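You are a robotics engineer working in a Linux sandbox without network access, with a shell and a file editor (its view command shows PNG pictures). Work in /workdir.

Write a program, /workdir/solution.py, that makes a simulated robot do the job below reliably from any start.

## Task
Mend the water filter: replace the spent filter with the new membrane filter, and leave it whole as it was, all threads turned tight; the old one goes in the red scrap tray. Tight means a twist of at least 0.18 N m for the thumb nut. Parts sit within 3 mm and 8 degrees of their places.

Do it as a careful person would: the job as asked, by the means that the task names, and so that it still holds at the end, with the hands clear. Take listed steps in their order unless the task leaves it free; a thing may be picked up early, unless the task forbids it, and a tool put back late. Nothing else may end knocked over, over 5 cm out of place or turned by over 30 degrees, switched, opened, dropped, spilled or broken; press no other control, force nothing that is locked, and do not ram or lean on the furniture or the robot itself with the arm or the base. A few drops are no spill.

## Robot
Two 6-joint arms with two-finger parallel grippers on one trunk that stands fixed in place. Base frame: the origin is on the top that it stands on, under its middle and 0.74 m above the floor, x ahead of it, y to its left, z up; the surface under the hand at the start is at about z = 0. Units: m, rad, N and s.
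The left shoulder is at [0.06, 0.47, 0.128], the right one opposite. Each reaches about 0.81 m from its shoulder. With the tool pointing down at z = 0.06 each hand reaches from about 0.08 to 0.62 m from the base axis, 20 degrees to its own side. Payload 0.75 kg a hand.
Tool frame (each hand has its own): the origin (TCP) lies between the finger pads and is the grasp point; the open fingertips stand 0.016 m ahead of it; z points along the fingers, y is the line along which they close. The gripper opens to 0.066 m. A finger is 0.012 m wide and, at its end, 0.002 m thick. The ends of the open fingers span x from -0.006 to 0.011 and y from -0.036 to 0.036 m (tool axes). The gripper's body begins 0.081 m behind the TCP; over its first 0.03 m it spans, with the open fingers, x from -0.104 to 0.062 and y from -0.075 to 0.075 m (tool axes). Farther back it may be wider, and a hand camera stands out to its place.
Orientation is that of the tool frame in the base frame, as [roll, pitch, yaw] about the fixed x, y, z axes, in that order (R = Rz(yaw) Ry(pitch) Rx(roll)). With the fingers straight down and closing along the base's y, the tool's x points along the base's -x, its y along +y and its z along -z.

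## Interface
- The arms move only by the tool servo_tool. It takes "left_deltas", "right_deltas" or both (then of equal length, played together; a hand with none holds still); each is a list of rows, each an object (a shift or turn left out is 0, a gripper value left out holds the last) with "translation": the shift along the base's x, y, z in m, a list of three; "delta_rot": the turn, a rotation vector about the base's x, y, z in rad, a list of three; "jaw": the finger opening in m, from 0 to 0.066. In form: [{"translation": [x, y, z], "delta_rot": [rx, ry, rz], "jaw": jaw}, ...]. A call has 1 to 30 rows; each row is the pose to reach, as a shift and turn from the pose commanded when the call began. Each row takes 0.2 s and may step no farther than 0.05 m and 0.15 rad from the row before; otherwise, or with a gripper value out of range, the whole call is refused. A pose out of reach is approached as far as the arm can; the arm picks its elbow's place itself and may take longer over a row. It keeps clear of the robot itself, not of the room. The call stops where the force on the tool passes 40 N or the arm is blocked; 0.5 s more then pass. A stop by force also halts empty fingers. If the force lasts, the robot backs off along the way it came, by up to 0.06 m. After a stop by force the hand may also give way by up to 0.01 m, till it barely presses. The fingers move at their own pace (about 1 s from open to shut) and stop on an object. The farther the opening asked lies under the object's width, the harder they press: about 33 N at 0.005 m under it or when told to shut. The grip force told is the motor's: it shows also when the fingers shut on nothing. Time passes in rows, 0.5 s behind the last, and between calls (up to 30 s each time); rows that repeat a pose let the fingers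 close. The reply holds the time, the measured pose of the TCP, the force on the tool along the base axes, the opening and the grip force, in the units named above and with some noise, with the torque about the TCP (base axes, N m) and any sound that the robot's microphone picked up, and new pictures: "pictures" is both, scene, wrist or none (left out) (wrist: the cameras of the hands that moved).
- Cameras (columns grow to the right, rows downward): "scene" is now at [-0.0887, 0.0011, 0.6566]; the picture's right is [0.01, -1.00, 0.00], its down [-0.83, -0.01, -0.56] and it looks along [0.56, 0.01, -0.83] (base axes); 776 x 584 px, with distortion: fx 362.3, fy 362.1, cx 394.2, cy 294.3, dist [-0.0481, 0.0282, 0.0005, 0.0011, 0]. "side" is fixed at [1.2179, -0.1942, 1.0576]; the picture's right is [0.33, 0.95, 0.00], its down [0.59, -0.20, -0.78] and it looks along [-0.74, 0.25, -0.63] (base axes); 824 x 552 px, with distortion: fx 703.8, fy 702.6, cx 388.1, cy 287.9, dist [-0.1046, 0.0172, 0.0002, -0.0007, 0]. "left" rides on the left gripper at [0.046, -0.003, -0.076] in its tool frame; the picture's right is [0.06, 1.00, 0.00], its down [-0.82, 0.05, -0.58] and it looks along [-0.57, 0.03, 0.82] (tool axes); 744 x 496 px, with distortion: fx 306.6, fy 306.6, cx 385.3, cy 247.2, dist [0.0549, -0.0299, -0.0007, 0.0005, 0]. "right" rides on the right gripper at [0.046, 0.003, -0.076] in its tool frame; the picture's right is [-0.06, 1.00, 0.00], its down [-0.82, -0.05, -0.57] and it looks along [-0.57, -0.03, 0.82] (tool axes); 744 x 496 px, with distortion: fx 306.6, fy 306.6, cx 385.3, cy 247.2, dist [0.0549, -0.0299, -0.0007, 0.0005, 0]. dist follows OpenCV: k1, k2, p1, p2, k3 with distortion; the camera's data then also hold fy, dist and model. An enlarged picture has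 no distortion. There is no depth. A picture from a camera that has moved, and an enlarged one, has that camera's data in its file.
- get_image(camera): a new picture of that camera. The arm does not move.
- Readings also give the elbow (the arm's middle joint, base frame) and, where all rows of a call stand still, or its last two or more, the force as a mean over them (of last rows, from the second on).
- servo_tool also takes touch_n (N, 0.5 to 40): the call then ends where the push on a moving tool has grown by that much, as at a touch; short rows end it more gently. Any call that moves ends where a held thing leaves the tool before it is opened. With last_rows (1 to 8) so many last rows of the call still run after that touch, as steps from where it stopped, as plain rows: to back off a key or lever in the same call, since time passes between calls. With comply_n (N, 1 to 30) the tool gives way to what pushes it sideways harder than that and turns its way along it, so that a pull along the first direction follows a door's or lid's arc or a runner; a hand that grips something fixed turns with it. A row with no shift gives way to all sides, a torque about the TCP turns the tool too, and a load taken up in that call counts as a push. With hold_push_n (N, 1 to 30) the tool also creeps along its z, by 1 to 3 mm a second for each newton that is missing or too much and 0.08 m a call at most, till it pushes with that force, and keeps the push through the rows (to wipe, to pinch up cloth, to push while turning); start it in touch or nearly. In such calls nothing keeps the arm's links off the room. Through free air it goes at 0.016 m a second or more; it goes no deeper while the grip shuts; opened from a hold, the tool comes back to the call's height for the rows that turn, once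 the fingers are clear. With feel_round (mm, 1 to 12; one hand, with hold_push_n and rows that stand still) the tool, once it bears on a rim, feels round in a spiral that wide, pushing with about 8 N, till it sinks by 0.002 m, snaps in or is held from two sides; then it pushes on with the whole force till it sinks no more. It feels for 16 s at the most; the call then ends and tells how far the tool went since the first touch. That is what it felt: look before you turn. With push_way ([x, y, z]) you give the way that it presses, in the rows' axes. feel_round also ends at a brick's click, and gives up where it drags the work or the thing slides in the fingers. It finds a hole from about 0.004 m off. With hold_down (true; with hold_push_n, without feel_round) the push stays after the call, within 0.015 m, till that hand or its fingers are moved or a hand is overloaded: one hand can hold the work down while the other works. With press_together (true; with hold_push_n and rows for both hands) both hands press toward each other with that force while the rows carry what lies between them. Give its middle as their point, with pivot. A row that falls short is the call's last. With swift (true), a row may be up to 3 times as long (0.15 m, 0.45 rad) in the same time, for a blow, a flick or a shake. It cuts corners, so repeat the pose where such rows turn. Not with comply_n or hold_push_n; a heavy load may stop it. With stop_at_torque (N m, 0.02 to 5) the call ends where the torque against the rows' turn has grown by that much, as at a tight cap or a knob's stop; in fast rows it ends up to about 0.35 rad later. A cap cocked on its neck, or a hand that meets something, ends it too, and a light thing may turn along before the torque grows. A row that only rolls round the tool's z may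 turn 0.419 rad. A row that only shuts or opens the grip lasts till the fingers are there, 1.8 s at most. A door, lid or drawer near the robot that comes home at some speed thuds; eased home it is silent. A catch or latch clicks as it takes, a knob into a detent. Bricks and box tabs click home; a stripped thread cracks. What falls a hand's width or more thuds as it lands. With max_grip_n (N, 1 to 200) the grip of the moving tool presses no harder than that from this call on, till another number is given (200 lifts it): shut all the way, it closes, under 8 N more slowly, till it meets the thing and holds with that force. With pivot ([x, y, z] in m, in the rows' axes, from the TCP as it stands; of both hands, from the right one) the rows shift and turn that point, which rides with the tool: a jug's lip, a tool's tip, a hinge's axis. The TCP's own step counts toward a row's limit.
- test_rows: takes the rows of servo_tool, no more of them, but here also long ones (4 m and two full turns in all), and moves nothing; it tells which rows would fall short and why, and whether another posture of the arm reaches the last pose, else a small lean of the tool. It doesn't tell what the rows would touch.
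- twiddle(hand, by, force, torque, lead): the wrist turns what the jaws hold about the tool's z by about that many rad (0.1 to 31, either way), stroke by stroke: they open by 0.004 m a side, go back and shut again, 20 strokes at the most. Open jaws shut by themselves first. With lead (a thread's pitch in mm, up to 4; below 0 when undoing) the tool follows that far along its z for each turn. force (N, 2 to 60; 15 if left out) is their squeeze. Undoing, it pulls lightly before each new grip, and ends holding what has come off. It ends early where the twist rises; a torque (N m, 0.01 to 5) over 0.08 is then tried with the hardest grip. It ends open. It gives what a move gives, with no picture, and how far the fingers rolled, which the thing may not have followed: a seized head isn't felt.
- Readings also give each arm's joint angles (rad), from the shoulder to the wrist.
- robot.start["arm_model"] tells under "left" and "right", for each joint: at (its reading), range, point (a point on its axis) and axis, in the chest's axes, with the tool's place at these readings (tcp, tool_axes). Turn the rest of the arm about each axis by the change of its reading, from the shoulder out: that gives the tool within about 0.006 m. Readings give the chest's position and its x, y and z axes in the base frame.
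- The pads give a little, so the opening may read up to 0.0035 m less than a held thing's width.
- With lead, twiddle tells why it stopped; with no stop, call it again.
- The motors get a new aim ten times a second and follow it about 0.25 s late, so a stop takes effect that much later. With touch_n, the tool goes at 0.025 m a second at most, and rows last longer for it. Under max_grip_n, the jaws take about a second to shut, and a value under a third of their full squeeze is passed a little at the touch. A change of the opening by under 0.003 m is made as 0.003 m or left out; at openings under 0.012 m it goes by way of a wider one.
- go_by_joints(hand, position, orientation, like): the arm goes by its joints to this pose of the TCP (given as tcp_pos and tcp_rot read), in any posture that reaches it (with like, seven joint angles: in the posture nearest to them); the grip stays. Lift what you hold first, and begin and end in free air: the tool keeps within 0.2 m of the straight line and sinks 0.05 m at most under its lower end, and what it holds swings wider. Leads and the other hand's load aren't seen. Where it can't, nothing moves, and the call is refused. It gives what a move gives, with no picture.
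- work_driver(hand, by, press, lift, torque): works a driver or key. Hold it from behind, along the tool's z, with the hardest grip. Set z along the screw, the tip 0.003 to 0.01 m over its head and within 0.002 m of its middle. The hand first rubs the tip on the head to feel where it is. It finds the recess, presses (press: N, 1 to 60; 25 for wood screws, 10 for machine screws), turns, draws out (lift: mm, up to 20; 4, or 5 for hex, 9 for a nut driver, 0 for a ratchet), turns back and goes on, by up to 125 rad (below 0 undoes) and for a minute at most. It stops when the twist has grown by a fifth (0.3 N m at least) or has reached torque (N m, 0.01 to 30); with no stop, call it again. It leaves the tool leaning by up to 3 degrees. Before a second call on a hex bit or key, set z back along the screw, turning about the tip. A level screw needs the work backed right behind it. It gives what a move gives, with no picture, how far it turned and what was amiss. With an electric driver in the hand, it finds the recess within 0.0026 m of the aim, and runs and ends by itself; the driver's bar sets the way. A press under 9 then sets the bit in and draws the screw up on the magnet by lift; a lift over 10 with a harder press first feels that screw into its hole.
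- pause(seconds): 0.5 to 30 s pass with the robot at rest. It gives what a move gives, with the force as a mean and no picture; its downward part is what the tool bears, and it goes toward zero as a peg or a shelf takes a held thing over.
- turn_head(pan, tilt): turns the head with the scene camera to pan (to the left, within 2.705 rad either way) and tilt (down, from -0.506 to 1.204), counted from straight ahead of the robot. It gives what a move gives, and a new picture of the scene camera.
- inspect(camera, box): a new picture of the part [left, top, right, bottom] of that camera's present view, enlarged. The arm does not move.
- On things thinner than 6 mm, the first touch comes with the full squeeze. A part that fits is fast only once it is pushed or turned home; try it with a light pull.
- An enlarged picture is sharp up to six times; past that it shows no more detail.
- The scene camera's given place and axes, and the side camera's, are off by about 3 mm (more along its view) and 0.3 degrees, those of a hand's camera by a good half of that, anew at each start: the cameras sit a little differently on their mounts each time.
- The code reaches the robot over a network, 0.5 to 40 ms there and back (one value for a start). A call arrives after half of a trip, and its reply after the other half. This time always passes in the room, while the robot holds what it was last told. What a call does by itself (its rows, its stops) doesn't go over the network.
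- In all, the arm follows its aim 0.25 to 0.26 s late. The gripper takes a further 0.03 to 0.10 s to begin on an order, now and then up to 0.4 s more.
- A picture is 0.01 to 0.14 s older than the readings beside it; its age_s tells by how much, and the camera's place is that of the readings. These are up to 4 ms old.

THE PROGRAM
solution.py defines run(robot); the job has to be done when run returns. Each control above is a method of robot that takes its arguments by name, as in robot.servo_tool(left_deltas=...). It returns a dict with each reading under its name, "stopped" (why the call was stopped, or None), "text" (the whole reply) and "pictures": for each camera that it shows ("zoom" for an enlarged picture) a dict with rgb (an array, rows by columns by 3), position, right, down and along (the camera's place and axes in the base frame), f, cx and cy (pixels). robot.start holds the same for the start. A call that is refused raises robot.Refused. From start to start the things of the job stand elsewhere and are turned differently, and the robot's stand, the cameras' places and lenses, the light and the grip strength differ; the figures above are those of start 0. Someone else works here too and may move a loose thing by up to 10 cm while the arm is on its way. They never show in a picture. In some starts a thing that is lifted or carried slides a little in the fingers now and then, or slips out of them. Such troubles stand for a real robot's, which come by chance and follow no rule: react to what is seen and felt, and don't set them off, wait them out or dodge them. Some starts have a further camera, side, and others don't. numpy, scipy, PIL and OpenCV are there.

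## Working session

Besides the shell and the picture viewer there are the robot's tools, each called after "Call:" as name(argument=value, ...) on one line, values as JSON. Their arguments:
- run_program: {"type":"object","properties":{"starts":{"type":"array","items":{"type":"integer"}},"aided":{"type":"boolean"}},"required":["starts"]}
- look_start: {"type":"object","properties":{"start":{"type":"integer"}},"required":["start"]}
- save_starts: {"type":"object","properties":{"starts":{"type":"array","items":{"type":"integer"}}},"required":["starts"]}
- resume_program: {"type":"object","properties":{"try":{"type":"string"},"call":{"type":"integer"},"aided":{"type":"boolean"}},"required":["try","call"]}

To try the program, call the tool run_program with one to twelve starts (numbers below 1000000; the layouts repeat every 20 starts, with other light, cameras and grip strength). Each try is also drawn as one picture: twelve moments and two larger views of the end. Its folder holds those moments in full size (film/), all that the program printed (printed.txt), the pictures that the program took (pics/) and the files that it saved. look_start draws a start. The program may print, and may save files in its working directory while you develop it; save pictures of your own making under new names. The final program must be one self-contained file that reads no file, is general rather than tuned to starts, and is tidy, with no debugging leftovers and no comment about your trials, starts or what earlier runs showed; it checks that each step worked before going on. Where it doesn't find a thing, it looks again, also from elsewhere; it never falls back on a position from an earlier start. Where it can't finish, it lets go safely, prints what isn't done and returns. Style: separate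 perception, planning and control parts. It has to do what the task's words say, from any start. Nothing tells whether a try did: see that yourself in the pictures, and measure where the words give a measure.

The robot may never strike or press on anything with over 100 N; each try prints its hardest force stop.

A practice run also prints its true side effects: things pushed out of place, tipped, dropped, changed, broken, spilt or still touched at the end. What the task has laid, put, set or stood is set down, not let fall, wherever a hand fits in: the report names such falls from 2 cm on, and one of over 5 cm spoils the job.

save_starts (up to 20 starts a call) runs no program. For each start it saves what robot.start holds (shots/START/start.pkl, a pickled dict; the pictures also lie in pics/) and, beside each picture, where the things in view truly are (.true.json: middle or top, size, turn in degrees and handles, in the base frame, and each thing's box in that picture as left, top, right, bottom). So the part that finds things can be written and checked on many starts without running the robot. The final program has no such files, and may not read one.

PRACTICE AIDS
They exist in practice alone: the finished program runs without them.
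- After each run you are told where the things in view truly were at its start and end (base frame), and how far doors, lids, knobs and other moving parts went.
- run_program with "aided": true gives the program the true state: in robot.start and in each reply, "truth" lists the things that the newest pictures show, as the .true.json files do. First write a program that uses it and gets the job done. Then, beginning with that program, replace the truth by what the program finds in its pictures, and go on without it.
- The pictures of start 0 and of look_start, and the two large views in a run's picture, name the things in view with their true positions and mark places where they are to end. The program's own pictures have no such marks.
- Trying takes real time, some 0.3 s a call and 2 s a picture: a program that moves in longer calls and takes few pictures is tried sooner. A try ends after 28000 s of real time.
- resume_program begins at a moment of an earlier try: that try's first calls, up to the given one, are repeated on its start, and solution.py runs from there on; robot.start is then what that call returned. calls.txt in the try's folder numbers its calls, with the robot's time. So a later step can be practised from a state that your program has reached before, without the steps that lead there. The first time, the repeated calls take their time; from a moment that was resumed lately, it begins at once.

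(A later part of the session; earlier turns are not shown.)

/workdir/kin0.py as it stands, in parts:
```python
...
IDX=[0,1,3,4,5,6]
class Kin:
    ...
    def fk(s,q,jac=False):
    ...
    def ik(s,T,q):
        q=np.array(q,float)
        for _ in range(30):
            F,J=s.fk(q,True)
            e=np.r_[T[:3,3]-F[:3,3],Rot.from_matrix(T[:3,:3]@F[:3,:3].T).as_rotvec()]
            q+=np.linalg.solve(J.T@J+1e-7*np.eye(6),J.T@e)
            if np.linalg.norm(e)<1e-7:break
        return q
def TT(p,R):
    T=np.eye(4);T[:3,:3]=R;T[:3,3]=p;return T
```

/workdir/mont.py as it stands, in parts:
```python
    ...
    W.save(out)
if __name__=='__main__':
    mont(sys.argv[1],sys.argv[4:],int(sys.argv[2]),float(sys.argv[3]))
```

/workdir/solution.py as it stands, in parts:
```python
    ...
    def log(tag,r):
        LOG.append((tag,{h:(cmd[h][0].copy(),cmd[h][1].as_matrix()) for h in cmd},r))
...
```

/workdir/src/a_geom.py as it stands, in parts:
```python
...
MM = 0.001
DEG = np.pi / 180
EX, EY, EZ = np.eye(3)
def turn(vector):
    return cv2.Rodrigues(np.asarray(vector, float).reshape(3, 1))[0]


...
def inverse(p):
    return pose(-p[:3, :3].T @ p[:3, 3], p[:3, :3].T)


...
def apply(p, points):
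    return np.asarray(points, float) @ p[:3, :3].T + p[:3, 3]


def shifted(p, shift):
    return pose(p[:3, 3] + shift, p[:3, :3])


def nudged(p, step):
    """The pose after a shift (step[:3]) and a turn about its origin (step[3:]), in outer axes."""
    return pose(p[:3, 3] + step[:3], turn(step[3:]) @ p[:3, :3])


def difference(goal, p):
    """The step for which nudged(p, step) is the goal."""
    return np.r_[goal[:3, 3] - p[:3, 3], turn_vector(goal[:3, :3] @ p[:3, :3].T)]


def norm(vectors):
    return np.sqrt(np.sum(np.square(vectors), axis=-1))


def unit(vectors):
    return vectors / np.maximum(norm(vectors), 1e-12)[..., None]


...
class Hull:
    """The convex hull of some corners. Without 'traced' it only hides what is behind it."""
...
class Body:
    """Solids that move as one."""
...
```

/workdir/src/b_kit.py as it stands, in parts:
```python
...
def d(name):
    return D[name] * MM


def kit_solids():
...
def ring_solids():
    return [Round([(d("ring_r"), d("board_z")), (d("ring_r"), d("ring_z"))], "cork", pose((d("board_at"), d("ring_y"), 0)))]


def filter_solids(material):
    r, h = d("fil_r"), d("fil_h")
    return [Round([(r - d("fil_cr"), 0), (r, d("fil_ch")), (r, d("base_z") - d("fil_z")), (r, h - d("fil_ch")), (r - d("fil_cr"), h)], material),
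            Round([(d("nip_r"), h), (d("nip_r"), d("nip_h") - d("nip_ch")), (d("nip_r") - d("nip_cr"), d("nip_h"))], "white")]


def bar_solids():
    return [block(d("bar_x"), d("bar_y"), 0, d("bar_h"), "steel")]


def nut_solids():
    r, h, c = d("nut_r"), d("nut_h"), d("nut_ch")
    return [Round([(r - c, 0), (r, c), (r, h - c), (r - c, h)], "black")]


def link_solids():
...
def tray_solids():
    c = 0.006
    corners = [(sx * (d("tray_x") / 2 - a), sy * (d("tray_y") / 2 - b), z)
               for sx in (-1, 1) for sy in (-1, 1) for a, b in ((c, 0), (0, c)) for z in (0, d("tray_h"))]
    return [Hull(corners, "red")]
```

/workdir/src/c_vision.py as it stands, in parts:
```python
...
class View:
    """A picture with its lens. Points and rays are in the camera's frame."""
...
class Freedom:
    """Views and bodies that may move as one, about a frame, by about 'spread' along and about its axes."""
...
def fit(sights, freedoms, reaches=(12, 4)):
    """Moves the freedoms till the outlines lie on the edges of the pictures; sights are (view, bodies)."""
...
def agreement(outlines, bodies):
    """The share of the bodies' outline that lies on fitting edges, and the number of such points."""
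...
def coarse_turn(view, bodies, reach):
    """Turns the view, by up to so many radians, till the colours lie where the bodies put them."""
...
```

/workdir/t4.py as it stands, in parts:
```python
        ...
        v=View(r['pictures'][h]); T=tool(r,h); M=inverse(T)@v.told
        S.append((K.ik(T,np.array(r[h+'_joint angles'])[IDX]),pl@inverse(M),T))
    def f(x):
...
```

```bash
cd /workdir; cat > src/d_arm.py <<'EOF'

# ======================================================================================
# Control: the soft arms. Their readings are corrected by what the hand cameras show
# ======================================================================================

JOINTS = [0, 1, 3, 4, 5, 6]
STIFFNESS = np.array([45.0, 125.0, 225.0, 10.0, 37.0, 10.0])
FRICTION_LAG = np.array([2.0, 16.0, 8.0, 2.0, 3.0, 4.0]) * 1e-3
WIDE_OPEN = 0.066


class Trouble(Exception):
    """A step that did not work."""


class Chain:
    """The joints of one arm, with what is wrong in them: joint zeros, link lengths and a local rest."""

    SPREAD = np.r_[[3 * DEG] * 6, [5 * MM] * 3, [1.5 * MM] * 9, [0.7 * MM] * 3, [0.15 * DEG] * 3]
    LOCAL = slice(18, 24)

    def __init__(self, model, chest):
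        self.zero = np.array(model["at"])[JOINTS]
        self.limits = np.array(model["range"])[JOINTS]
        self.points = apply(chest, np.array(model["point"])[JOINTS])
        self.axes = unit(np.array(model["axis"])[JOINTS]) @ chest[:3, :3].T
        self.tool = chest @ pose(model["tcp"], Rotation.from_matrix(np.array(model["tool_axes"]).T).as_matrix())
        self.errors = np.zeros(len(self.SPREAD))
        self.cover = np.diag(self.SPREAD ** 2)

    def forward(self, joints, true=True):
        """The tool's pose, and how it changes with each error (the first six: with each joint)."""
        errors = self.errors if true else np.zeros_like(self.errors)
        rotation, shift = np.eye(3), errors[6:9].copy()
        points, axes, links = [], [], [rotation]
        for number, angle in enumerate(joints + errors[:6] - self.zero):
            points.append(rotation @ self.points[number] + shift)
            axes.append(rotation @ self.axes[number])
            rotation = rotation @ turn(self.axes[number] * angle)
            shift = points[-1] - rotation @ self.points[number]
            if number in (1, 2, 5):
                shift = shift + rotation @ errors[6 + 3 * len(links):9 + 3 * len(links)]
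                links.append(rotation)
        tool = pose(shift, rotation) @ self.tool
        axes = np.array(axes)
        slopes = np.hstack([np.vstack([np.cross(axes, tool[:3, 3] - points).T, axes.T]),
                            np.vstack([np.hstack(links), np.zeros((3, 12))]), np.eye(6)])
        return nudged(tool, errors[self.LOCAL]), slopes

    def solve(self, goal, joints, true=True):
        """The joint angles near the given ones that put the tool at the goal, or None."""
        for _ in range(40):
            tool, slopes = self.forward(joints, true)
            miss, slopes = difference(goal, tool), slopes[:, :6]
            if norm(miss) < 2e-6:
                return joints
            step = np.linalg.solve(slopes.T @ slopes + 1e-6 * np.eye(6), slopes.T @ miss)
            joints = joints + step * min(1.0, 0.35 / np.abs(step).max())
        return None

    def within_limits(self, joints, margin=0.03):
        return bool(np.all((joints > self.limits[:, 0] + margin) & (joints < self.limits[:, 1] - margin)))

    def travel(self, joints_moved):
        """The local rest is forgotten as the arm leaves the place where it was seen."""
        keep = np.ones(len(self.errors))
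        keep[self.LOCAL] = np.exp(-0.03 - 1.5 * norm(joints_moved[:5]) - 0.4 * abs(joints_moved[5]))
        self.errors = self.errors * keep
        self.cover = self.cover * np.outer(keep, keep) + np.diag((1 - keep ** 2) * self.SPREAD ** 2)

    def doubt(self, joints):
        """How far the tool may be from where it is believed: metres and radians."""
        slopes = self.forward(joints)[1]
        variance = np.diag(slopes @ self.cover @ slopes.T)
        return np.sqrt(variance[:3].max()), np.sqrt(variance[3:].max())

    def learn(self, joints, seen, cover):
        """Takes in that the tool was seen at this pose (an iterated Kalman step)."""
        before = self.errors
        for _ in range(3):
            tool, slopes = self.forward(joints)
            gain = self.cover @ slopes.T @ np.linalg.inv(slopes @ self.cover @ slopes.T + cover)
            self.errors = before + gain @ (difference(seen, tool) + slopes @ (self.errors - before))
        self.cover = self.cover - gain @ slopes @ self.cover
        self.cover = (self.cover + self.cover.T) / 2


class Arm:
    """Moves one hand. All poses are true ones; the friction's lag and wanted forces are fed forward."""

    def __init__(self, robot, side):
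        self.robot, self.side = robot, side
        self.sign = 1 if side == "left" else -1
        chest = pose(robot.start["chest position"], np.array(robot.start["chest axes"]).T)
        self.chain = Chain(robot.start["arm_model"][side], chest)
        self.joints = None
        self.lag = np.zeros(6)
        self.read(robot.start)

    def read(self, reply):
        value = lambda name: np.array(reply[f"{self.side}_{name}"], float)
        self.told = pose(value("tcp_pos"), Rotation.from_euler("xyz", value("tcp_rot")).as_matrix())
        joints = value("joint angles")[JOINTS]
        slopes = self.chain.forward(joints, true=False)
        miss = self.told[:3, 3] - slopes[0][:3, 3]
        slopes = slopes[1][:3, :6]
        joints = joints + slopes.T @ np.linalg.solve(slopes @ slopes.T + 0.01 * np.eye(3), miss)
        if self.joints is not None:
            self.lag = self.lag - (joints - self.joints)
            self.chain.travel(joints - self.joints)
        self.joints = joints
        self.force, self.torque = value("force"), value("torque")
        self.width, self.squeeze = float(value("grip_width")), float(value("gripper_force"))
        return reply

    @property
    def pose(self):
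        return self.chain.forward(self.joints)[0]

    def posture(self, goal):
        """Joint angles for a goal, with the wrist rolled the short way unless its range forbids it."""
        joints = self.joints
        start = self.pose
        for share in (0.25, 0.5, 0.75, 1.0):
            step = difference(goal, start) * share
            joints = self.chain.solve(nudged(start, step), joints) if joints is not None else None
        if joints is None:
            return None
        joints = np.r_[joints[:5], (joints[5] + np.pi) % (2 * np.pi) - np.pi]
        return joints if self.chain.within_limits(joints) else None

    def plan(self, goal, speed):
        """Joint angles, one set for each row, that take the tool along a straight line to the goal."""
        last = self.posture(goal)
        if last is None:
            raise Trouble(f"the {self.side} hand cannot reach {goal[:3, 3].round(3)}")
        start = self.pose
        swing = max(abs(last[5] - self.joints[5]), norm(difference(goal, start)[3:]))
        count = int(np.ceil(max(norm(goal[:3, 3] - start[:3, 3]) / (0.2 * speed), swing / 0.11, 1)))
        path = []
        for share in np.arange(1, count) / count:
            guess = self.joints + share * (last - self.joints)
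            between = pose(start[:3, 3] + share * (goal[:3, 3] - start[:3, 3]), self.chain.forward(guess)[0][:3, :3])
            found = self.chain.solve(between, guess)
            path.append(guess if found is None else found)
        return path + [last]

    def play(self, aims, jaw=None, **options):
        """Sends joint aims, told from the joints as they stand, to the motors as rows."""
        base = self.chain.forward(self.joints + self.lag, true=False)[0]
        steps, last = [], base
        for aim in aims:
            tool = self.chain.forward(aim, true=False)[0]
            step = difference(tool, last)
            count = int(np.ceil(max(norm(step[:3]) / 0.045, norm(step[3:]) / 0.14, 1e-9)))
            steps += [nudged(last, step * (k + 1) / count) for k in range(count)]
            last = tool
        self.lag = aims[-1] - self.joints
        for first in range(0, len(steps), 20):
            rows = [difference(tool, base) for tool in steps[first:first + 20]]
            rows = [{"translation": row[:3].tolist(), "delta_rot": row[3:].tolist()} for row in rows]
            if jaw is not None:
                rows[0]["jaw"] = float(jaw)
            reply = self.read(self.robot.servo_tool(**{f"{self.side}_deltas": rows}, **options))
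            base = steps[first + len(rows) - 1]
            if reply["stopped"]:
                self.lag = np.zeros(6)
                break
        return reply

    def follow(self, path, jaw=None, **options):
        """Runs through joint angles, each aim led by the lag of the joints that move."""
        lag = self.lag = np.clip(self.lag, -FRICTION_LAG, FRICTION_LAG)
        aims, reached = [], self.joints
        for joints in path:
            moving = np.abs(joints - reached) > 0.2 * FRICTION_LAG + 2e-4
            reached = np.where(moving, joints, reached)
            lag = np.where(moving, np.sign(joints - (aims[-1] - lag if aims else self.joints)) * FRICTION_LAG, lag)
            aims.append(reached + lag)
        return self.play(aims, jaw, **options)

    def move(self, goal, speed=0.15, jaw=None, **options):
        return self.follow(self.plan(goal, speed), jaw, **options)

    def settle(self, goal, point=(0, 0, 0), tolerance=0.4 * MM, tries=5):
        """Small corrections, mostly by the smooth joints, till a point of the tool is where the goal has it."""
        goal = goal @ pose(point)
        scale = np.r_[tolerance, tolerance, 3 * tolerance, [20 * tolerance] * 2, 10 * tolerance]
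        for _ in range(tries):
            tool, slopes = self.chain.forward(self.joints)
            slopes = slopes[:, :6].copy()
            slopes[:3] += np.cross(slopes[3:].T, tool[:3, :3] @ point).T
            miss = difference(goal, tool @ pose(point)) / scale
            if norm(miss[:2]) < 1 and np.abs(miss[2:]).max() < 1.3:
                return True
            choices = []
            for used in ([0, 3, 4, 5], [0, 2, 3, 4, 5], [0, 1, 3, 4, 5], [0, 1, 2, 3, 4, 5]):
                columns = slopes[:, used] / scale[:, None]
                step = np.zeros(6)
                step[used] = np.linalg.solve(columns.T @ columns + np.eye(len(used)) / 0.03 ** 2, columns.T @ miss)
                choices.append((norm(miss - columns @ step[used]) ** 2 + 1.2 * len(used), step))
            step = min(choices, key=lambda choice: choice[0])[1]
            self.lag = np.clip(self.lag, -FRICTION_LAG, FRICTION_LAG)
            lead = np.where(np.abs(step) > 4e-4, np.sign(step) * FRICTION_LAG * 0.8, 0)
            self.play([self.joints + step + lead])
        return False

    def grip(self, width, **options):
        row = {"jaw": float(np.clip(width, 0, WIDE_OPEN))}
        return self.read(self.robot.servo_tool(**{f"{self.side}_deltas": [row]}, **options))

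    def strain(self, force):
        """The lag of the joints at which the tool presses on something with this force."""
        slopes = self.chain.forward(self.joints)[1][:3, :6]
        return slopes.T @ np.asarray(force, float) / STIFFNESS


def pointing_down(heading, lean=0.0):
    """A tool rotation. At heading 0 the camera looks ahead; lean tips the fingers the way that it looks."""
    return turn(EZ * heading) @ turn(-EY * lean) @ np.diag([-1.0, 1.0, -1.0])

EOF
cat > src/z_rec.py <<'EOF'

import pickle, time, os
class Rec:
    def __init__(s, robot):
        s._r=robot; s.start=robot.start; s.Refused=robot.Refused; s.log=[]; s.n=0; s.tag=''; s.t0=time.time()
        s._keep('start',{},robot.start)
    def _keep(s,name,kw,r):
        q={k:v for k,v in r.items() if k!='pictures'}
        q['pictures']={c:{k:(v if k!='rgb' else cv2.imencode('.png',v)[1]) for k,v in p.items()} for c,p in (r.get('pictures') or {}).items()}
        with open('log.pkl','ab') as f: pickle.dump((s.n,s.tag,name,kw,q),f)
        s.last=r
    def __getattr__(s,name):
        def call(**kw):
            r=getattr(s._r,name)(**kw); s.n+=1
            s._keep(name,kw,r)
            extra=[l for l in r['text'].split('\n') if not l.startswith(('left_','right_','clock','chest','head pan','left joints','right joints'))]
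            if name not in('inspect','get_image') and (extra or r['stopped']): print('   #%d %s:'%(s.n,name),r['stopped'],extra)
            return r
        return call
def fmt(v,k=1e3): return '['+' '.join('%.1f'%(x*k) for x in np.ravel(v))+']'
def fpose(e): return fmt(e[:3])+fmt(e[3:],1/DEG)
EOF
cat >> dev.py <<'EOF'
exec(open('/workdir/src/d_arm.py').read())
def loadlog(run):
    out=[]
    with open(glob.glob(f'/workdir/runs/{run}*/log.pkl')[0],'rb') as f:
        while True:
            try: out.append(pickle.load(f))
            except EOFError: return out
def pic(r,cam=None):
    p=dict(r['pictures'][cam] if cam else list(r['pictures'].values())[0]); p['rgb']=cv2.imdecode(p['rgb'],1); return p
def tool(r,h): return pose(r[h+'_tcp_pos'],Rotation.from_euler('xyz',r[h+'_tcp_rot']).as_matrix())
def fmt(v,k=1e3): return '['+' '.join('%.1f'%(x*k) for x in np.ravel(v))+']'
def fpose(e): return fmt(e[:3])+fmt(e[3:],1/DEG)
EOF
cat > src/x_exp1.py <<'EOF'

def assembled(rack):
    K=pose(rack)
    B=[Body('kit',kit_solids(),K.copy()),Body('ring',ring_solids(),K.copy())]
    for i,m in enumerate(['white','blue','brown','green']):
        B.append(Body('f%d'%i,filter_solids(m),K@pose((0,(1.5-i)*d('pitch'),d('fil_z')))))
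    B.append(Body('bar',bar_solids(),K@pose((0,0,d('bar_z')))))
    for s in(-1,1):
        B.append(Body('nut%d'%s,nut_solids(),K@pose((0,s*d('stud_y'),d('nut_z')))))
        B.append(Body('link%d'%s,link_solids(),K@pose((0,s*d('pitch'),d('link_z')))))
    B.append(Body('tray',tray_solids(),K@pose((d('board_at'),d('tray_at'),d('board_z')))))
    return B
def fingers(jaw):
    out=[]
    for s in(-1,1):
        c=[(0.009,0,0.020),(-0.006,0,0.020),(0.009,.002,0.020),(-0.006,.002,0.020),(-0.017,0,-0.055),(0.02,0.01,-0.03),(0.025,0.05,-0.05),(-0.02,0.04,-0.08),(-0.02,0,-0.08)]
        out.append(Hull([(x,s*(jaw/2+y),z) for x,y,z in c],'hidden',False))
    return out
def look(arm,B,first=False,learn=True):
    r=arm.read(arm.robot.get_image(camera=arm.side))
    v=View(r['pictures'][arm.side]); M=inverse(arm.told)@v.told
    T=arm.pose; v.place=T@M; hand=Body('hand',fingers(arm.width),T.copy())
    if first: coarse_turn(v,B+[hand],7*DEG); hand.place=v.place@inverse(M)
    F=Freedom([v,hand],hand.place,[.01]*3+[.03]*3)
    o=fit([(v,B+[hand])],[F],(24,12,6,3) if first else (10,5,3))
    print('  look',arm.robot.n,'innov',fpose(difference(hand.place,T)),'%.2f %d'%agreement(o,B),'at',fmt(hand.place[:3,3]),fmt(hand.place[:3,2],1/DEG))
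    if learn: arm.chain.learn(arm.joints,hand.place,np.diag(np.r_[[.25*MM]*3,[.05*DEG]*3]**2))
def show(arm,tag,goal=None):
    print(tag,'#%d t=%.0f'%(arm.robot.n,arm.robot.last['clock']),fmt(arm.pose[:3,3]) if goal is None else fpose(difference(arm.pose,goal)),'lag',fmt(arm.lag),'F',arm.force,'T',arm.torque,'w',arm.width,arm.squeeze)
def truth(robot,*names):
    print('   truth',[(t['name'],t['centre'],t['yaw'],t['tilt']) for t in robot.last['truth'] if t['name'] in names])
def run(robot):
    robot=Rec(robot)
    c=[t for t in robot.start['truth'] if t['name']=='filter rack'][0]['centre']
    K=np.array([c[0],c[1],0]); B=assembled(K)
    L,R=Arm(robot,'left'),Arm(robot,'right')
    L.move(pose(K+(-0.05,0.25,0.28),pointing_down(0)))
    look(R,B,True)
    a=R
    G=pose(K+(0,-0.15,0.24),pointing_down(0)); a.move(G); show(a,'move',G); look(a,B,True)
    G=pose(K+(0,-0.063,0.225),pointing_down(90*DEG)); a.move(G); show(a,'move',G); look(a,B)
    print(a.settle(G)); show(a,'settle',G); look(a,B)
    G=pose(K+(0,-0.063,0.181),pointing_down(90*DEG)); a.move(G,0.06,jaw=0.045); show(a,'move',G)
    print(a.settle(G)); show(a,'settle',G); look(a,B)
    print(a.settle(G)); show(a,'settle',G)
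    a.grip(0); show(a,'grip',G); look(a,B,learn=False)
    q0=a.joints.copy(); a.lag=np.clip(a.lag,-FRICTION_LAG,FRICTION_LAG)
    up=a.posture(shifted(a.pose,EZ*0.01))-q0
    for F in range(5,60,5):
        r=a.play([q0+np.sign(up)*FRICTION_LAG*(np.abs(up)>0.004)+a.strain(EZ*F)]); show(a,'pull %d'%F,G)
        if r['stopped'] or a.pose[2,3]-G[2,3]>0.012: break
    B=[b for b in B if b.name!='link-1']
    look(a,B); truth(robot,'pipe link','filter rack','spent filter')
    G=pose(K+(0,-0.063,0.225),pointing_down(90*DEG)); a.move(G); show(a,'move',G); look(a,B)
    robot.inspect(camera='scene',box=[330,200,490,320]); truth(robot,'pipe link')
    G=pose(K+(-0.125,-0.2,0.225),pointing_down(90*DEG)); a.move(G); show(a,'move',G)
    G=pose(K+(-0.125,-0.2,0.045),pointing_down(90*DEG)); a.move(G); show(a,'move',G); look(a,B)
    G=pose(K+(-0.125,-0.2,0.030),pointing_down(90*DEG)); a.move(G,0.03); show(a,'move',G)
    a.grip(0.04)
    G=pose(K+(-0.125,-0.2,0.225),pointing_down(90*DEG)); a.move(G); show(a,'move',G)
    G=pose(K+(0,-0.15,0.21),pointing_down(90*DEG)); a.move(G); show(a,'move',G); look(a,B)
    G=pose(K+(0,-0.15,0.177),pointing_down(90*DEG)); a.move(G,0.06); show(a,'move',G)
    print(a.settle(G)); show(a,'settle',G); look(a,B); print(a.settle(G)); show(a,'settle',G)
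    for k in range(3):
        r=a.read(robot.twiddle(hand='right',by=-12,force=30,lead=-1.5)); show(a,'twiddle',G); print(r['text'])
        look(a,B,learn=False); truth(robot,'thumb nut')
        if a.width<0.032: break
    print('real',time.time()-robot.t0)
EOF
cat > build.sh <<'EOF'
#!/bin/bash
cd /workdir/src; cat a_geom.py b_kit.py c_vision.py d_arm.py "$@" > ../solution.py; python3 -m py_compile ../solution.py
EOF
chmod +x build.sh; ./build.sh z_rec.py x_exp1.py; python3 - <<'EOF'
from dev import *
class R: start=pickle.load(open('shots/0/start.pkl','rb'))
a=Arm(R,'right'); print(fpose(difference(a.pose,a.told)))
for g in [pose((0.32,-0.155,0.24),pointing_down(0)),pose((0.32,-0.068,0.225),pointing_down(90*DEG)),pose((0.195,-0.2,0.03),pointing_down(90*DEG))]:
    t=time.time();p=a.plan(g,0.15); print(len(p),p[-1],time.time()-t,g[:3,0])
EOF
```

```text
[-0.0 0.0 0.0][-0.1 0.0 -0.1]
4 [0.88 0.17 1.31 0.   1.66 0.88] 0.005982160568237305 [-1.  0.  0.]
15 [ 1.    0.45  0.95 -0.    1.75 -0.58] 0.01336979866027832 [-0. -1.  0.]
15 [ 1.11  0.05  2.23 -0.    0.86 -0.46] 0.01610875129699707 [-0. -1.  0.]
```

Call:
run_program(starts=[0,1,4], aided=true)

```text
start 0: the program crashed; ended at 2 s after 2 calls; force stops 0; side effects: none; picture: runs/004_start0/film.png
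truly, at the start (base frame, m): sediment filter middle [0.32, 0.09, 0.098], turned -90.0 degrees; carbon filter middle [0.32, 0.027, 0.098], turned -90.0 degrees; new membrane filter middle [0.31, -0.265, 0.084], turned -90.0 degrees; polishing filter middle [0.32, -0.099, 0.098], turned -90.0 degrees; clamp bar middle [0.32, -0.005, 0.153], turned -90.0 degrees; thumb nut middle [0.32, 0.145, 0.166], turned -90.0 degrees; pipe link middle [0.32, 0.058, 0.175], turned -90.0 degrees; thumb nut middle [0.32, -0.155, 0.166], turned -90.0 degrees; pipe link middle [0.32, -0.068, 0.175], turned -90.0 degrees; spent filter middle [0.32, -0.036, 0.098], turned -90.0 degrees; filter scrap top [0.31, 0.263, 0.013], turned -90.0 degrees; filter rack middle [0.32, -0.005, 0.093], turned -90.0 degrees; blue kit board middle [0.31, -0.005, 0.012], turned -90.0 degrees; red scrap tray middle [0.31, 0.263, 0.027], turned -90.0 degrees; filter leaflet middle [0.583, 0.344, 0.133], turned -91.0 degrees
truly, at the end (base frame, m): sediment filter middle [0.32, 0.09, 0.098], turned -90.0 degrees; carbon filter middle [0.32, 0.027, 0.098], turned -90.0 degrees; new membrane filter middle [0.31, -0.265, 0.084], turned -90.0 degrees; polishing filter middle [0.32, -0.099, 0.098], turned -90.0 degrees; clamp bar middle [0.32, -0.005, 0.153], turned -90.0 degrees; thumb nut middle [0.32, 0.145, 0.166], turned -90.0 degrees; pipe link middle [0.32, 0.058, 0.175], turned -90.0 degrees; thumb nut middle [0.32, -0.155, 0.166], turned -90.0 degrees; pipe link middle [0.32, -0.068, 0.175], turned -90.0 degrees; spent filter middle [0.32, -0.036, 0.098], turned -90.0 degrees; filter scrap top [0.31, 0.263, 0.013], turned -90.0 degrees; red scrap tray middle [0.31, 0.263, 0.027], turned -90.0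 degrees; filter rack middle [0.32, -0.005, 0.093], turned -90.0 degrees; blue kit board middle [0.31, -0.005, 0.012], turned -90.0 degrees; filter leaflet middle [0.583, 0.344, 0.133], turned -91.0 degrees
Traceback (most recent call last):
  File "solution.py", line 802, in run
    look(R,B,True)
    ~~~~^^^^^^^^^^
  File "solution.py", line 784, in look
    r=arm.read(arm.robot.get_image(camera=arm.side))
  File "solution.py", line 624, in read
    self.told = pose(value("tcp_pos"), Rotation.from_euler("xyz", value("tcp_rot")).as_matrix())
                     ~~~~~^^^^^^^^^^^
  File "solution.py", line 623, in <lambda>
    value = lambda name: np.array(reply[f"{self.side}_{name}"], float)
                                  ~~~~~^^^^^^^^^^^^^^^^^^^^^^^
KeyError: 'right_tcp_pos'

start 1: the program crashed; ended at 2 s after 2 calls; force stops 0; side effects: none; picture: runs/004_start1/film.png
truly, at the start (base frame, m): sediment filter middle [0.27, 0.09, 0.098], turned -90.0 degrees; carbon filter middle [0.27, 0.027, 0.098], turned -90.0 degrees; new membrane filter middle [0.26, -0.265, 0.084], turned -90.0 degrees; polishing filter middle [0.27, -0.099, 0.098], turned -90.0 degrees; clamp bar middle [0.27, -0.005, 0.153], turned -90.0 degrees; thumb nut middle [0.27, 0.145, 0.166], turned -90.0 degrees; pipe link middle [0.27, 0.058, 0.175], turned -90.0 degrees; thumb nut middle [0.27, -0.155, 0.166], turned -90.0 degrees; pipe link middle [0.27, -0.068, 0.175], turned -90.0 degrees; spent filter middle [0.27, -0.036, 0.098], turned -90.0 degrees; filter scrap top [0.26, 0.263, 0.013], turned -90.0 degrees; filter rack middle [0.27, -0.005, 0.093], turned -90.0 degrees; blue kit board middle [0.26, -0.005, 0.012], turned -90.0 degrees; red scrap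 tray middle [0.26, 0.263, 0.027], turned -90.0 degrees; filter leaflet middle [0.535, 0.318, 0.133], turned -91.0 degrees
truly, at the end (base frame, m): sediment filter middle [0.27, 0.09, 0.098], turned -90.0 degrees; carbon filter middle [0.27, 0.027, 0.098], turned -90.0 degrees; new membrane filter middle [0.26, -0.265, 0.084], turned -90.0 degrees; polishing filter middle [0.27, -0.099, 0.098], turned -90.0 degrees; clamp bar middle [0.27, -0.005, 0.153], turned -90.0 degrees; thumb nut middle [0.27, 0.145, 0.166], turned -90.0 degrees; pipe link middle [0.27, 0.058, 0.175], turned -90.0 degrees; thumb nut middle [0.27, -0.155, 0.166], turned -90.0 degrees; pipe link middle [0.27, -0.068, 0.175], turned -90.0 degrees; spent filter middle [0.27, -0.036, 0.098], turned -90.0 degrees; filter scrap top [0.26, 0.263, 0.013], turned -90.0 degrees; red scrap tray middle [0.26, 0.263, 0.027], turned -90.0 degrees; filter rack middle [0.27, -0.005, 0.093], turned -90.0 degrees; blue kit board middle [0.26, -0.005, 0.012], turned -90.0 degrees; filter leaflet middle [0.535, 0.318, 0.133], turned -91.0 degrees
Traceback (most recent call last):
  File "solution.py", line 802, in run
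    look(R,B,True)
    ~~~~^^^^^^^^^^
  File "solution.py", line 784, in look
    r=arm.read(arm.robot.get_image(camera=arm.side))
  File "solution.py", line 624, in read
    self.told = pose(value("tcp_pos"), Rotation.from_euler("xyz", value("tcp_rot")).as_matrix())
                     ~~~~~^^^^^^^^^^^
  File "solution.py", line 623, in <lambda>
    value = lambda name: np.array(reply[f"{self.side}_{name}"], float)
                                  ~~~~~^^^^^^^^^^^^^^^^^^^^^^^
KeyError: 'right_tcp_pos'

start 4: the program crashed; ended at 1 s after 2 calls; force stops 0; side effects: none; picture: runs/004_start4/film.png
truly, at the start (base frame, m): sediment filter middle [0.32, 0.04, 0.098], turned -90.0 degrees; carbon filter middle [0.32, -0.023, 0.098], turned -90.0 degrees; new membrane filter middle [0.31, -0.315, 0.084], turned -90.0 degrees; polishing filter middle [0.32, -0.149, 0.098], turned -90.0 degrees; clamp bar middle [0.32, -0.055, 0.153], turned -90.0 degrees; thumb nut middle [0.32, 0.095, 0.166], turned -90.0 degrees; pipe link middle [0.32, 0.008, 0.175], turned -90.0 degrees; thumb nut middle [0.32, -0.205, 0.166], turned -90.0 degrees; pipe link middle [0.32, -0.118, 0.175], turned -90.0 degrees; spent filter middle [0.32, -0.086, 0.098], turned -90.0 degrees; filter scrap top [0.31, 0.213, 0.013], turned -90.0 degrees; filter rack middle [0.32, -0.055, 0.093], turned -90.0 degrees; red scrap tray middle [0.31, 0.213, 0.027], turned -90.0 degrees; blue kit board middle [0.31, -0.055, 0.012], turned -90.0 degrees; filter leaflet middle [0.575, 0.299, 0.133], turned -88.0 degrees
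truly, at the end (base frame, m): sediment filter middle [0.32, 0.04, 0.098], turned -90.0 degrees; carbon filter middle [0.32, -0.023, 0.098], turned -90.0 degrees; new membrane filter middle [0.31, -0.315, 0.084], turned -90.0 degrees; polishing filter middle [0.32, -0.149, 0.098], turned -90.0 degrees; clamp bar middle [0.32, -0.055, 0.153], turned -90.0 degrees; thumb nut middle [0.32, 0.095, 0.166], turned -90.0 degrees; pipe link middle [0.32, 0.008, 0.175], turned -90.0 degrees; thumb nut middle [0.32, -0.205, 0.166], turned -90.0 degrees; pipe link middle [0.32, -0.118, 0.175], turned -90.0 degrees; spent filter middle [0.32, -0.086, 0.098], turned -90.0 degrees; filter scrap top [0.31, 0.213, 0.013], turned -90.0 degrees; red scrap tray middle [0.31, 0.213, 0.027], turned -90.0 degrees; filter rack middle [0.32, -0.055, 0.093], turned -90.0 degrees; blue kit board middle [0.31, -0.055, 0.012], turned -90.0 degrees; filter leaflet middle [0.575, 0.299, 0.133], turned -88.0 degrees
Traceback (most recent call last):
  File "solution.py", line 802, in run
    look(R,B,True)
    ~~~~^^^^^^^^^^
  File "solution.py", line 784, in look
    r=arm.read(arm.robot.get_image(camera=arm.side))
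  File "solution.py", line 624, in read
    self.told = pose(value("tcp_pos"), Rotation.from_euler("xyz", value("tcp_rot")).as_matrix())
                     ~~~~~^^^^^^^^^^^
  File "solution.py", line 623, in <lambda>
    value = lambda name: np.array(reply[f"{self.side}_{name}"], float)
                                  ~~~~~^^^^^^^^^^^^^^^^^^^^^^^
KeyError: 'right_tcp_pos'
```

```bash
cd /workdir; ls runs; grep -v -E "^(left_|right_|chest|head|clock|left j|right j)" runs/004*/printed.txt | cut -c1-260
```

```text
002_start0
003_start0
004_start0
004_start1
004_start4
runs/004_start0/printed.txt:Traceback (most recent call last):
runs/004_start0/printed.txt:  File "<frozen runpy>", line 203, in _run_module_as_main
runs/004_start0/printed.txt:  File "<frozen runpy>", line 88, in _run_code
runs/004_start0/printed.txt:    got = runpy.run_path("solution.py")["run"](Robot())
runs/004_start0/printed.txt:  File "solution.py", line 802, in run
runs/004_start0/printed.txt:    look(R,B,True)
runs/004_start0/printed.txt:    ~~~~^^^^^^^^^^
runs/004_start0/printed.txt:  File "solution.py", line 784, in look
runs/004_start0/printed.txt:    r=arm.read(arm.robot.get_image(camera=arm.side))
runs/004_start0/printed.txt:  File "solution.py", line 624, in read
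runs/004_start0/printed.txt:    self.told = pose(value("tcp_pos"), Rotation.from_euler("xyz", value("tcp_rot")).as_matrix())
runs/004_start0/printed.txt:                     ~~~~~^^^^^^^^^^^
runs/004_start0/printed.txt:  File "solution.py", line 623, in <lambda>
runs/004_start0/printed.txt:    value = lambda name: np.array(reply[f"{self.side}_{name}"], float)
runs/004_start0/printed.txt:                                  ~~~~~^^^^^^^^^^^^^^^^^^^^^^^
runs/004_start0/printed.txt:KeyError: 'right_tcp_pos'
runs/004_start1/printed.txt:Traceback (most recent call last):
runs/004_start1/printed.txt:  File "<frozen runpy>", line 203, in _run_module_as_main
runs/004_start1/printed.txt:  File "<frozen runpy>", line 88, in _run_code
runs/004_start1/printed.txt:    got = runpy.run_path("solution.py")["run"](Robot())
runs/004_start1/printed.txt:  File "solution.py", line 802, in run
runs/004_start1/printed.txt:    look(R,B,True)
runs/004_start1/printed.txt:    ~~~~^^^^^^^^^^
runs/004_start1/printed.txt:  File "solution.py", line 784, in look
runs/004_start1/printed.txt:    r=arm.read(arm.robot.get_image(camera=arm.side))
runs/004_start1/printed.txt:  File "solution.py", line 624, in read
runs/004_start1/printed.txt:    self.told = pose(value("tcp_pos"), Rotation.from_euler("xyz", value("tcp_rot")).as_matrix())
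runs/004_start1/printed.txt:                     ~~~~~^^^^^^^^^^^
runs/004_start1/printed.txt:  File "solution.py", line 623, in <lambda>
runs/004_start1/printed.txt:    value = lambda name: np.array(reply[f"{self.side}_{name}"], float)
runs/004_start1/printed.txt:                                  ~~~~~^^^^^^^^^^^^^^^^^^^^^^^
runs/004_start1/printed.txt:KeyError: 'right_tcp_pos'
runs/004_start4/printed.txt:Traceback (most recent call last):
runs/004_start4/printed.txt:  File "<frozen runpy>", line 203, in _run_module_as_main
runs/004_start4/printed.txt:  File "<frozen runpy>", line 88, in _run_code
runs/004_start4/printed.txt:    got = runpy.run_path("solution.py")["run"](Robot())
runs/004_start4/printed.txt:  File "solution.py", line 802, in run
runs/004_start4/printed.txt:    look(R,B,True)
runs/004_start4/printed.txt:    ~~~~^^^^^^^^^^
runs/004_start4/printed.txt:  File "solution.py", line 784, in look
runs/004_start4/printed.txt:    r=arm.read(arm.robot.get_image(camera=arm.side))
runs/004_start4/printed.txt:  File "solution.py", line 624, in read
runs/004_start4/printed.txt:    self.told = pose(value("tcp_pos"), Rotation.from_euler("xyz", value("tcp_rot")).as_matrix())
runs/004_start4/printed.txt:                     ~~~~~^^^^^^^^^^^
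runs/004_start4/printed.txt:  File "solution.py", line 623, in <lambda>
runs/004_start4/printed.txt:    value = lambda name: np.array(reply[f"{self.side}_{name}"], float)
runs/004_start4/printed.txt:                                  ~~~~~^^^^^^^^^^^^^^^^^^^^^^^
runs/004_start4/printed.txt:KeyError: 'right_tcp_pos'
```

```bash
cd /workdir; python3 - <<'EOF'
s=open('src/d_arm.py').read()
i=s.index('        self.joints = None\n'); j=s.index('    @property\n    def pose')
s=s[:i]+'''        self.joints = np.array(robot.start[f"{side}_joint angles"])[JOINTS]
        self.lag = np.zeros(6)
        self.read(robot.start)
        self.told_mount = inverse(self.chain.forward(self.joints, true=False)[0]) @ View(robot.start["pictures"][side]).told

    def read(self, reply):
        value = lambda name: np.array(reply[f"{self.side}_{name}"], float)
        told = pose(value("tcp_pos"), Rotation.from_euler("xyz", value("tcp_rot")).as_matrix())
        self.take(told, value("joint angles")[JOINTS], 0.15)
        self.force, self.torque = value("force"), value("torque")
        self.width, self.squeeze = float(value("grip_width")), float(value("gripper_force"))
        return reply

    def take(self, told, joints, trust):
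        """Sets the joint angles from a told pose; the angles given count as much as 'trust' says."""
        tool, slopes = self.chain.forward(joints, true=False)
        weights = np.r_[1, 1, 1, 0.15, 0.15, 0.15]
        slopes = slopes[:, :6] * weights[:, None]
        miss = difference(told, tool) * weights
        joints = joints + np.linalg.solve(slopes.T @ slopes + trust ** 2 * np.eye(6), slopes.T @ miss)
        self.lag = self.lag - (joints - self.joints)
        self.chain.travel(joints - self.joints)
        self.joints = joints

    def picture(self):
        view = View(self.robot.get_image(camera=self.side)["pictures"][self.side])
        self.take(view.told @ inverse(self.told_mount), self.joints, 0.005)
        return view

'''+s[j:]
s=s.replace('value("joint angles")[JOINTS], 0.15)','value("joint angles")[JOINTS], 0.05)')
open('src/d_arm.py','w').write(s)
s=open('src/x_exp1.py').read()
s=s.replace('''    r=arm.read(arm.robot.get_image(camera=arm.side))
    v=View(r['pictures'][arm.side]); M=inverse(arm.told)@v.told
''','''    v=arm.picture(); M=arm.told_mount
''').replace("arm.robot.last['clock']","arm.robot.clock")
open('src/x_exp1.py','w').write(s)
s=open('src/z_rec.py').read()
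s=s.replace("        s.last=r\n","        s.last=r; s.clock=r.get('clock',getattr(s,'clock',0))\n")
open('src/z_rec.py','w').write(s)
EOF
cat > mock.py <<'EOF'
"""A kinematic stand-in robot: catches crashes before a real run. Pictures are flat grey."""
import pickle, sys, os, runpy, json, numpy as np
from scipy.spatial.transform import Rotation as Rot
from kin0 import *
class Mock:
    class Refused(Exception): pass
    def __init__(s,start):
        s.start=pickle.load(open(f'/workdir/shots/{start}/start.pkl','rb'))
        s.truth=s.start['truth']=json.load(open(f'/workdir/shots/{start}/pics/000_scene.true.json'))['things']
        s.K={h:Kin(s.start['arm_model'][h],np.array(s.start['chest position'])) for h in('left','right')}
        s.q={h:s.K[h].q0.copy() for h in s.K}; s.w={h:.066 for h in s.K}; s.t=0
        s.M={}
        for h in s.K:
            p=s.start['pictures'][h]; s.M[h]=np.linalg.inv(s.K[h].fk(s.q[h]))@TT(p['position'],np.array([p['right'],p['down'],p['along']]).T)
    def reply(s):
        r=dict(stopped=None,text='',clock=s.t,pictures={},truth=s.truth)
        for h in s.K:
            T=s.K[h].fk(s.q[h]); q=np.zeros(7); q[IDX]=s.q[h]
            r.update({h+'_tcp_pos':list(T[:3,3]),h+'_tcp_rot':list(Rot.from_matrix(T[:3,:3]).as_euler('xyz')),h+'_force':[0,0,0],h+'_torque':[0,0,0],h+'_grip_width':s.w[h],h+'_gripper_force':0.,h+'_joint angles':list(q)})
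        return r
    def servo_tool(s,**kw):
        for h in s.K:
            rows=kw.get(h+'_deltas')
            if not rows: continue
            assert len(rows)<=30
            T0=s.K[h].fk(s.q[h]); P=T0
            for row in rows:
                T=TT(T0[:3,3]+row.get('translation',[0,0,0]),Rot.from_rotvec(row.get('delta_rot',[0,0,0])).as_matrix()@T0[:3,:3])
                assert np.linalg.norm(T[:3,3]-P[:3,3])<=.05 and Rot.from_matrix(T[:3,:3]@P[:3,:3].T).magnitude()<=.15
                s.q[h]=s.K[h].ik(T,s.q[h]); P=T; s.w[h]=row.get('jaw',s.w[h]); s.t+=.2
        s.t+=.5
        return s.reply()
    def pic(s,camera):
        p=dict(s.start['pictures'][camera]); p['rgb']=p['rgb']*0+128
        if camera in s.K:
            T=s.K[camera].fk(s.q[camera])@s.M[camera]; p.update(position=T[:3,3],right=T[:3,0],down=T[:3,1],along=T[:3,2])
        return p
    def get_image(s,camera): return dict(stopped=None,text='',pictures={camera:s.pic(camera)},truth=s.truth)
    def inspect(s,camera,box): return dict(stopped=None,text='',pictures={'zoom':s.pic(camera)},truth=s.truth)
    def twiddle(s,**kw): return s.reply()
    def pause(s,**kw): return s.reply()
if __name__=='__main__':
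    os.makedirs('/tmp/mock',exist_ok=True); os.chdir('/tmp/mock')
    if os.path.exists('log.pkl'): os.remove('log.pkl')
    runpy.run_path('/workdir/solution.py')['run'](Mock(int(sys.argv[1])))
EOF
./build.sh z_rec.py x_exp1.py; export OMP_NUM_THREADS=1; python3 mock.py 1 2>&1 | tail -5 | cut -c1-200; python3 -c "
from dev import *
print(loadlog('004_start0')[-1][-1].keys(),loadlog('004_start0')[-1][-1]['text'])"
```

```text
twiddle #57 t=38 [-0.8 -0.5 4.6][0.4 -0.5 -0.1] lag [-0.2 0.1 -0.2 0.3 0.5 -0.8] F [0. 0. 0.] T [0. 0. 0.] w 0.04 0.0

  look 58 innov [0.0 0.0 0.0][0.0 -0.0 -0.0] 0.00 0 at [269.4 -155.4 181.7] [0.5 0.5 -57.3]
   truth [('thumb nut', [0.27, 0.145, 0.166], -90.0, 0), ('thumb nut', [0.27, -0.155, 0.166], -90.0, 0)]
real 1.7539615631103516
dict_keys(['stopped', 'text', 'taken', 'truth', 'pictures']) taken
```

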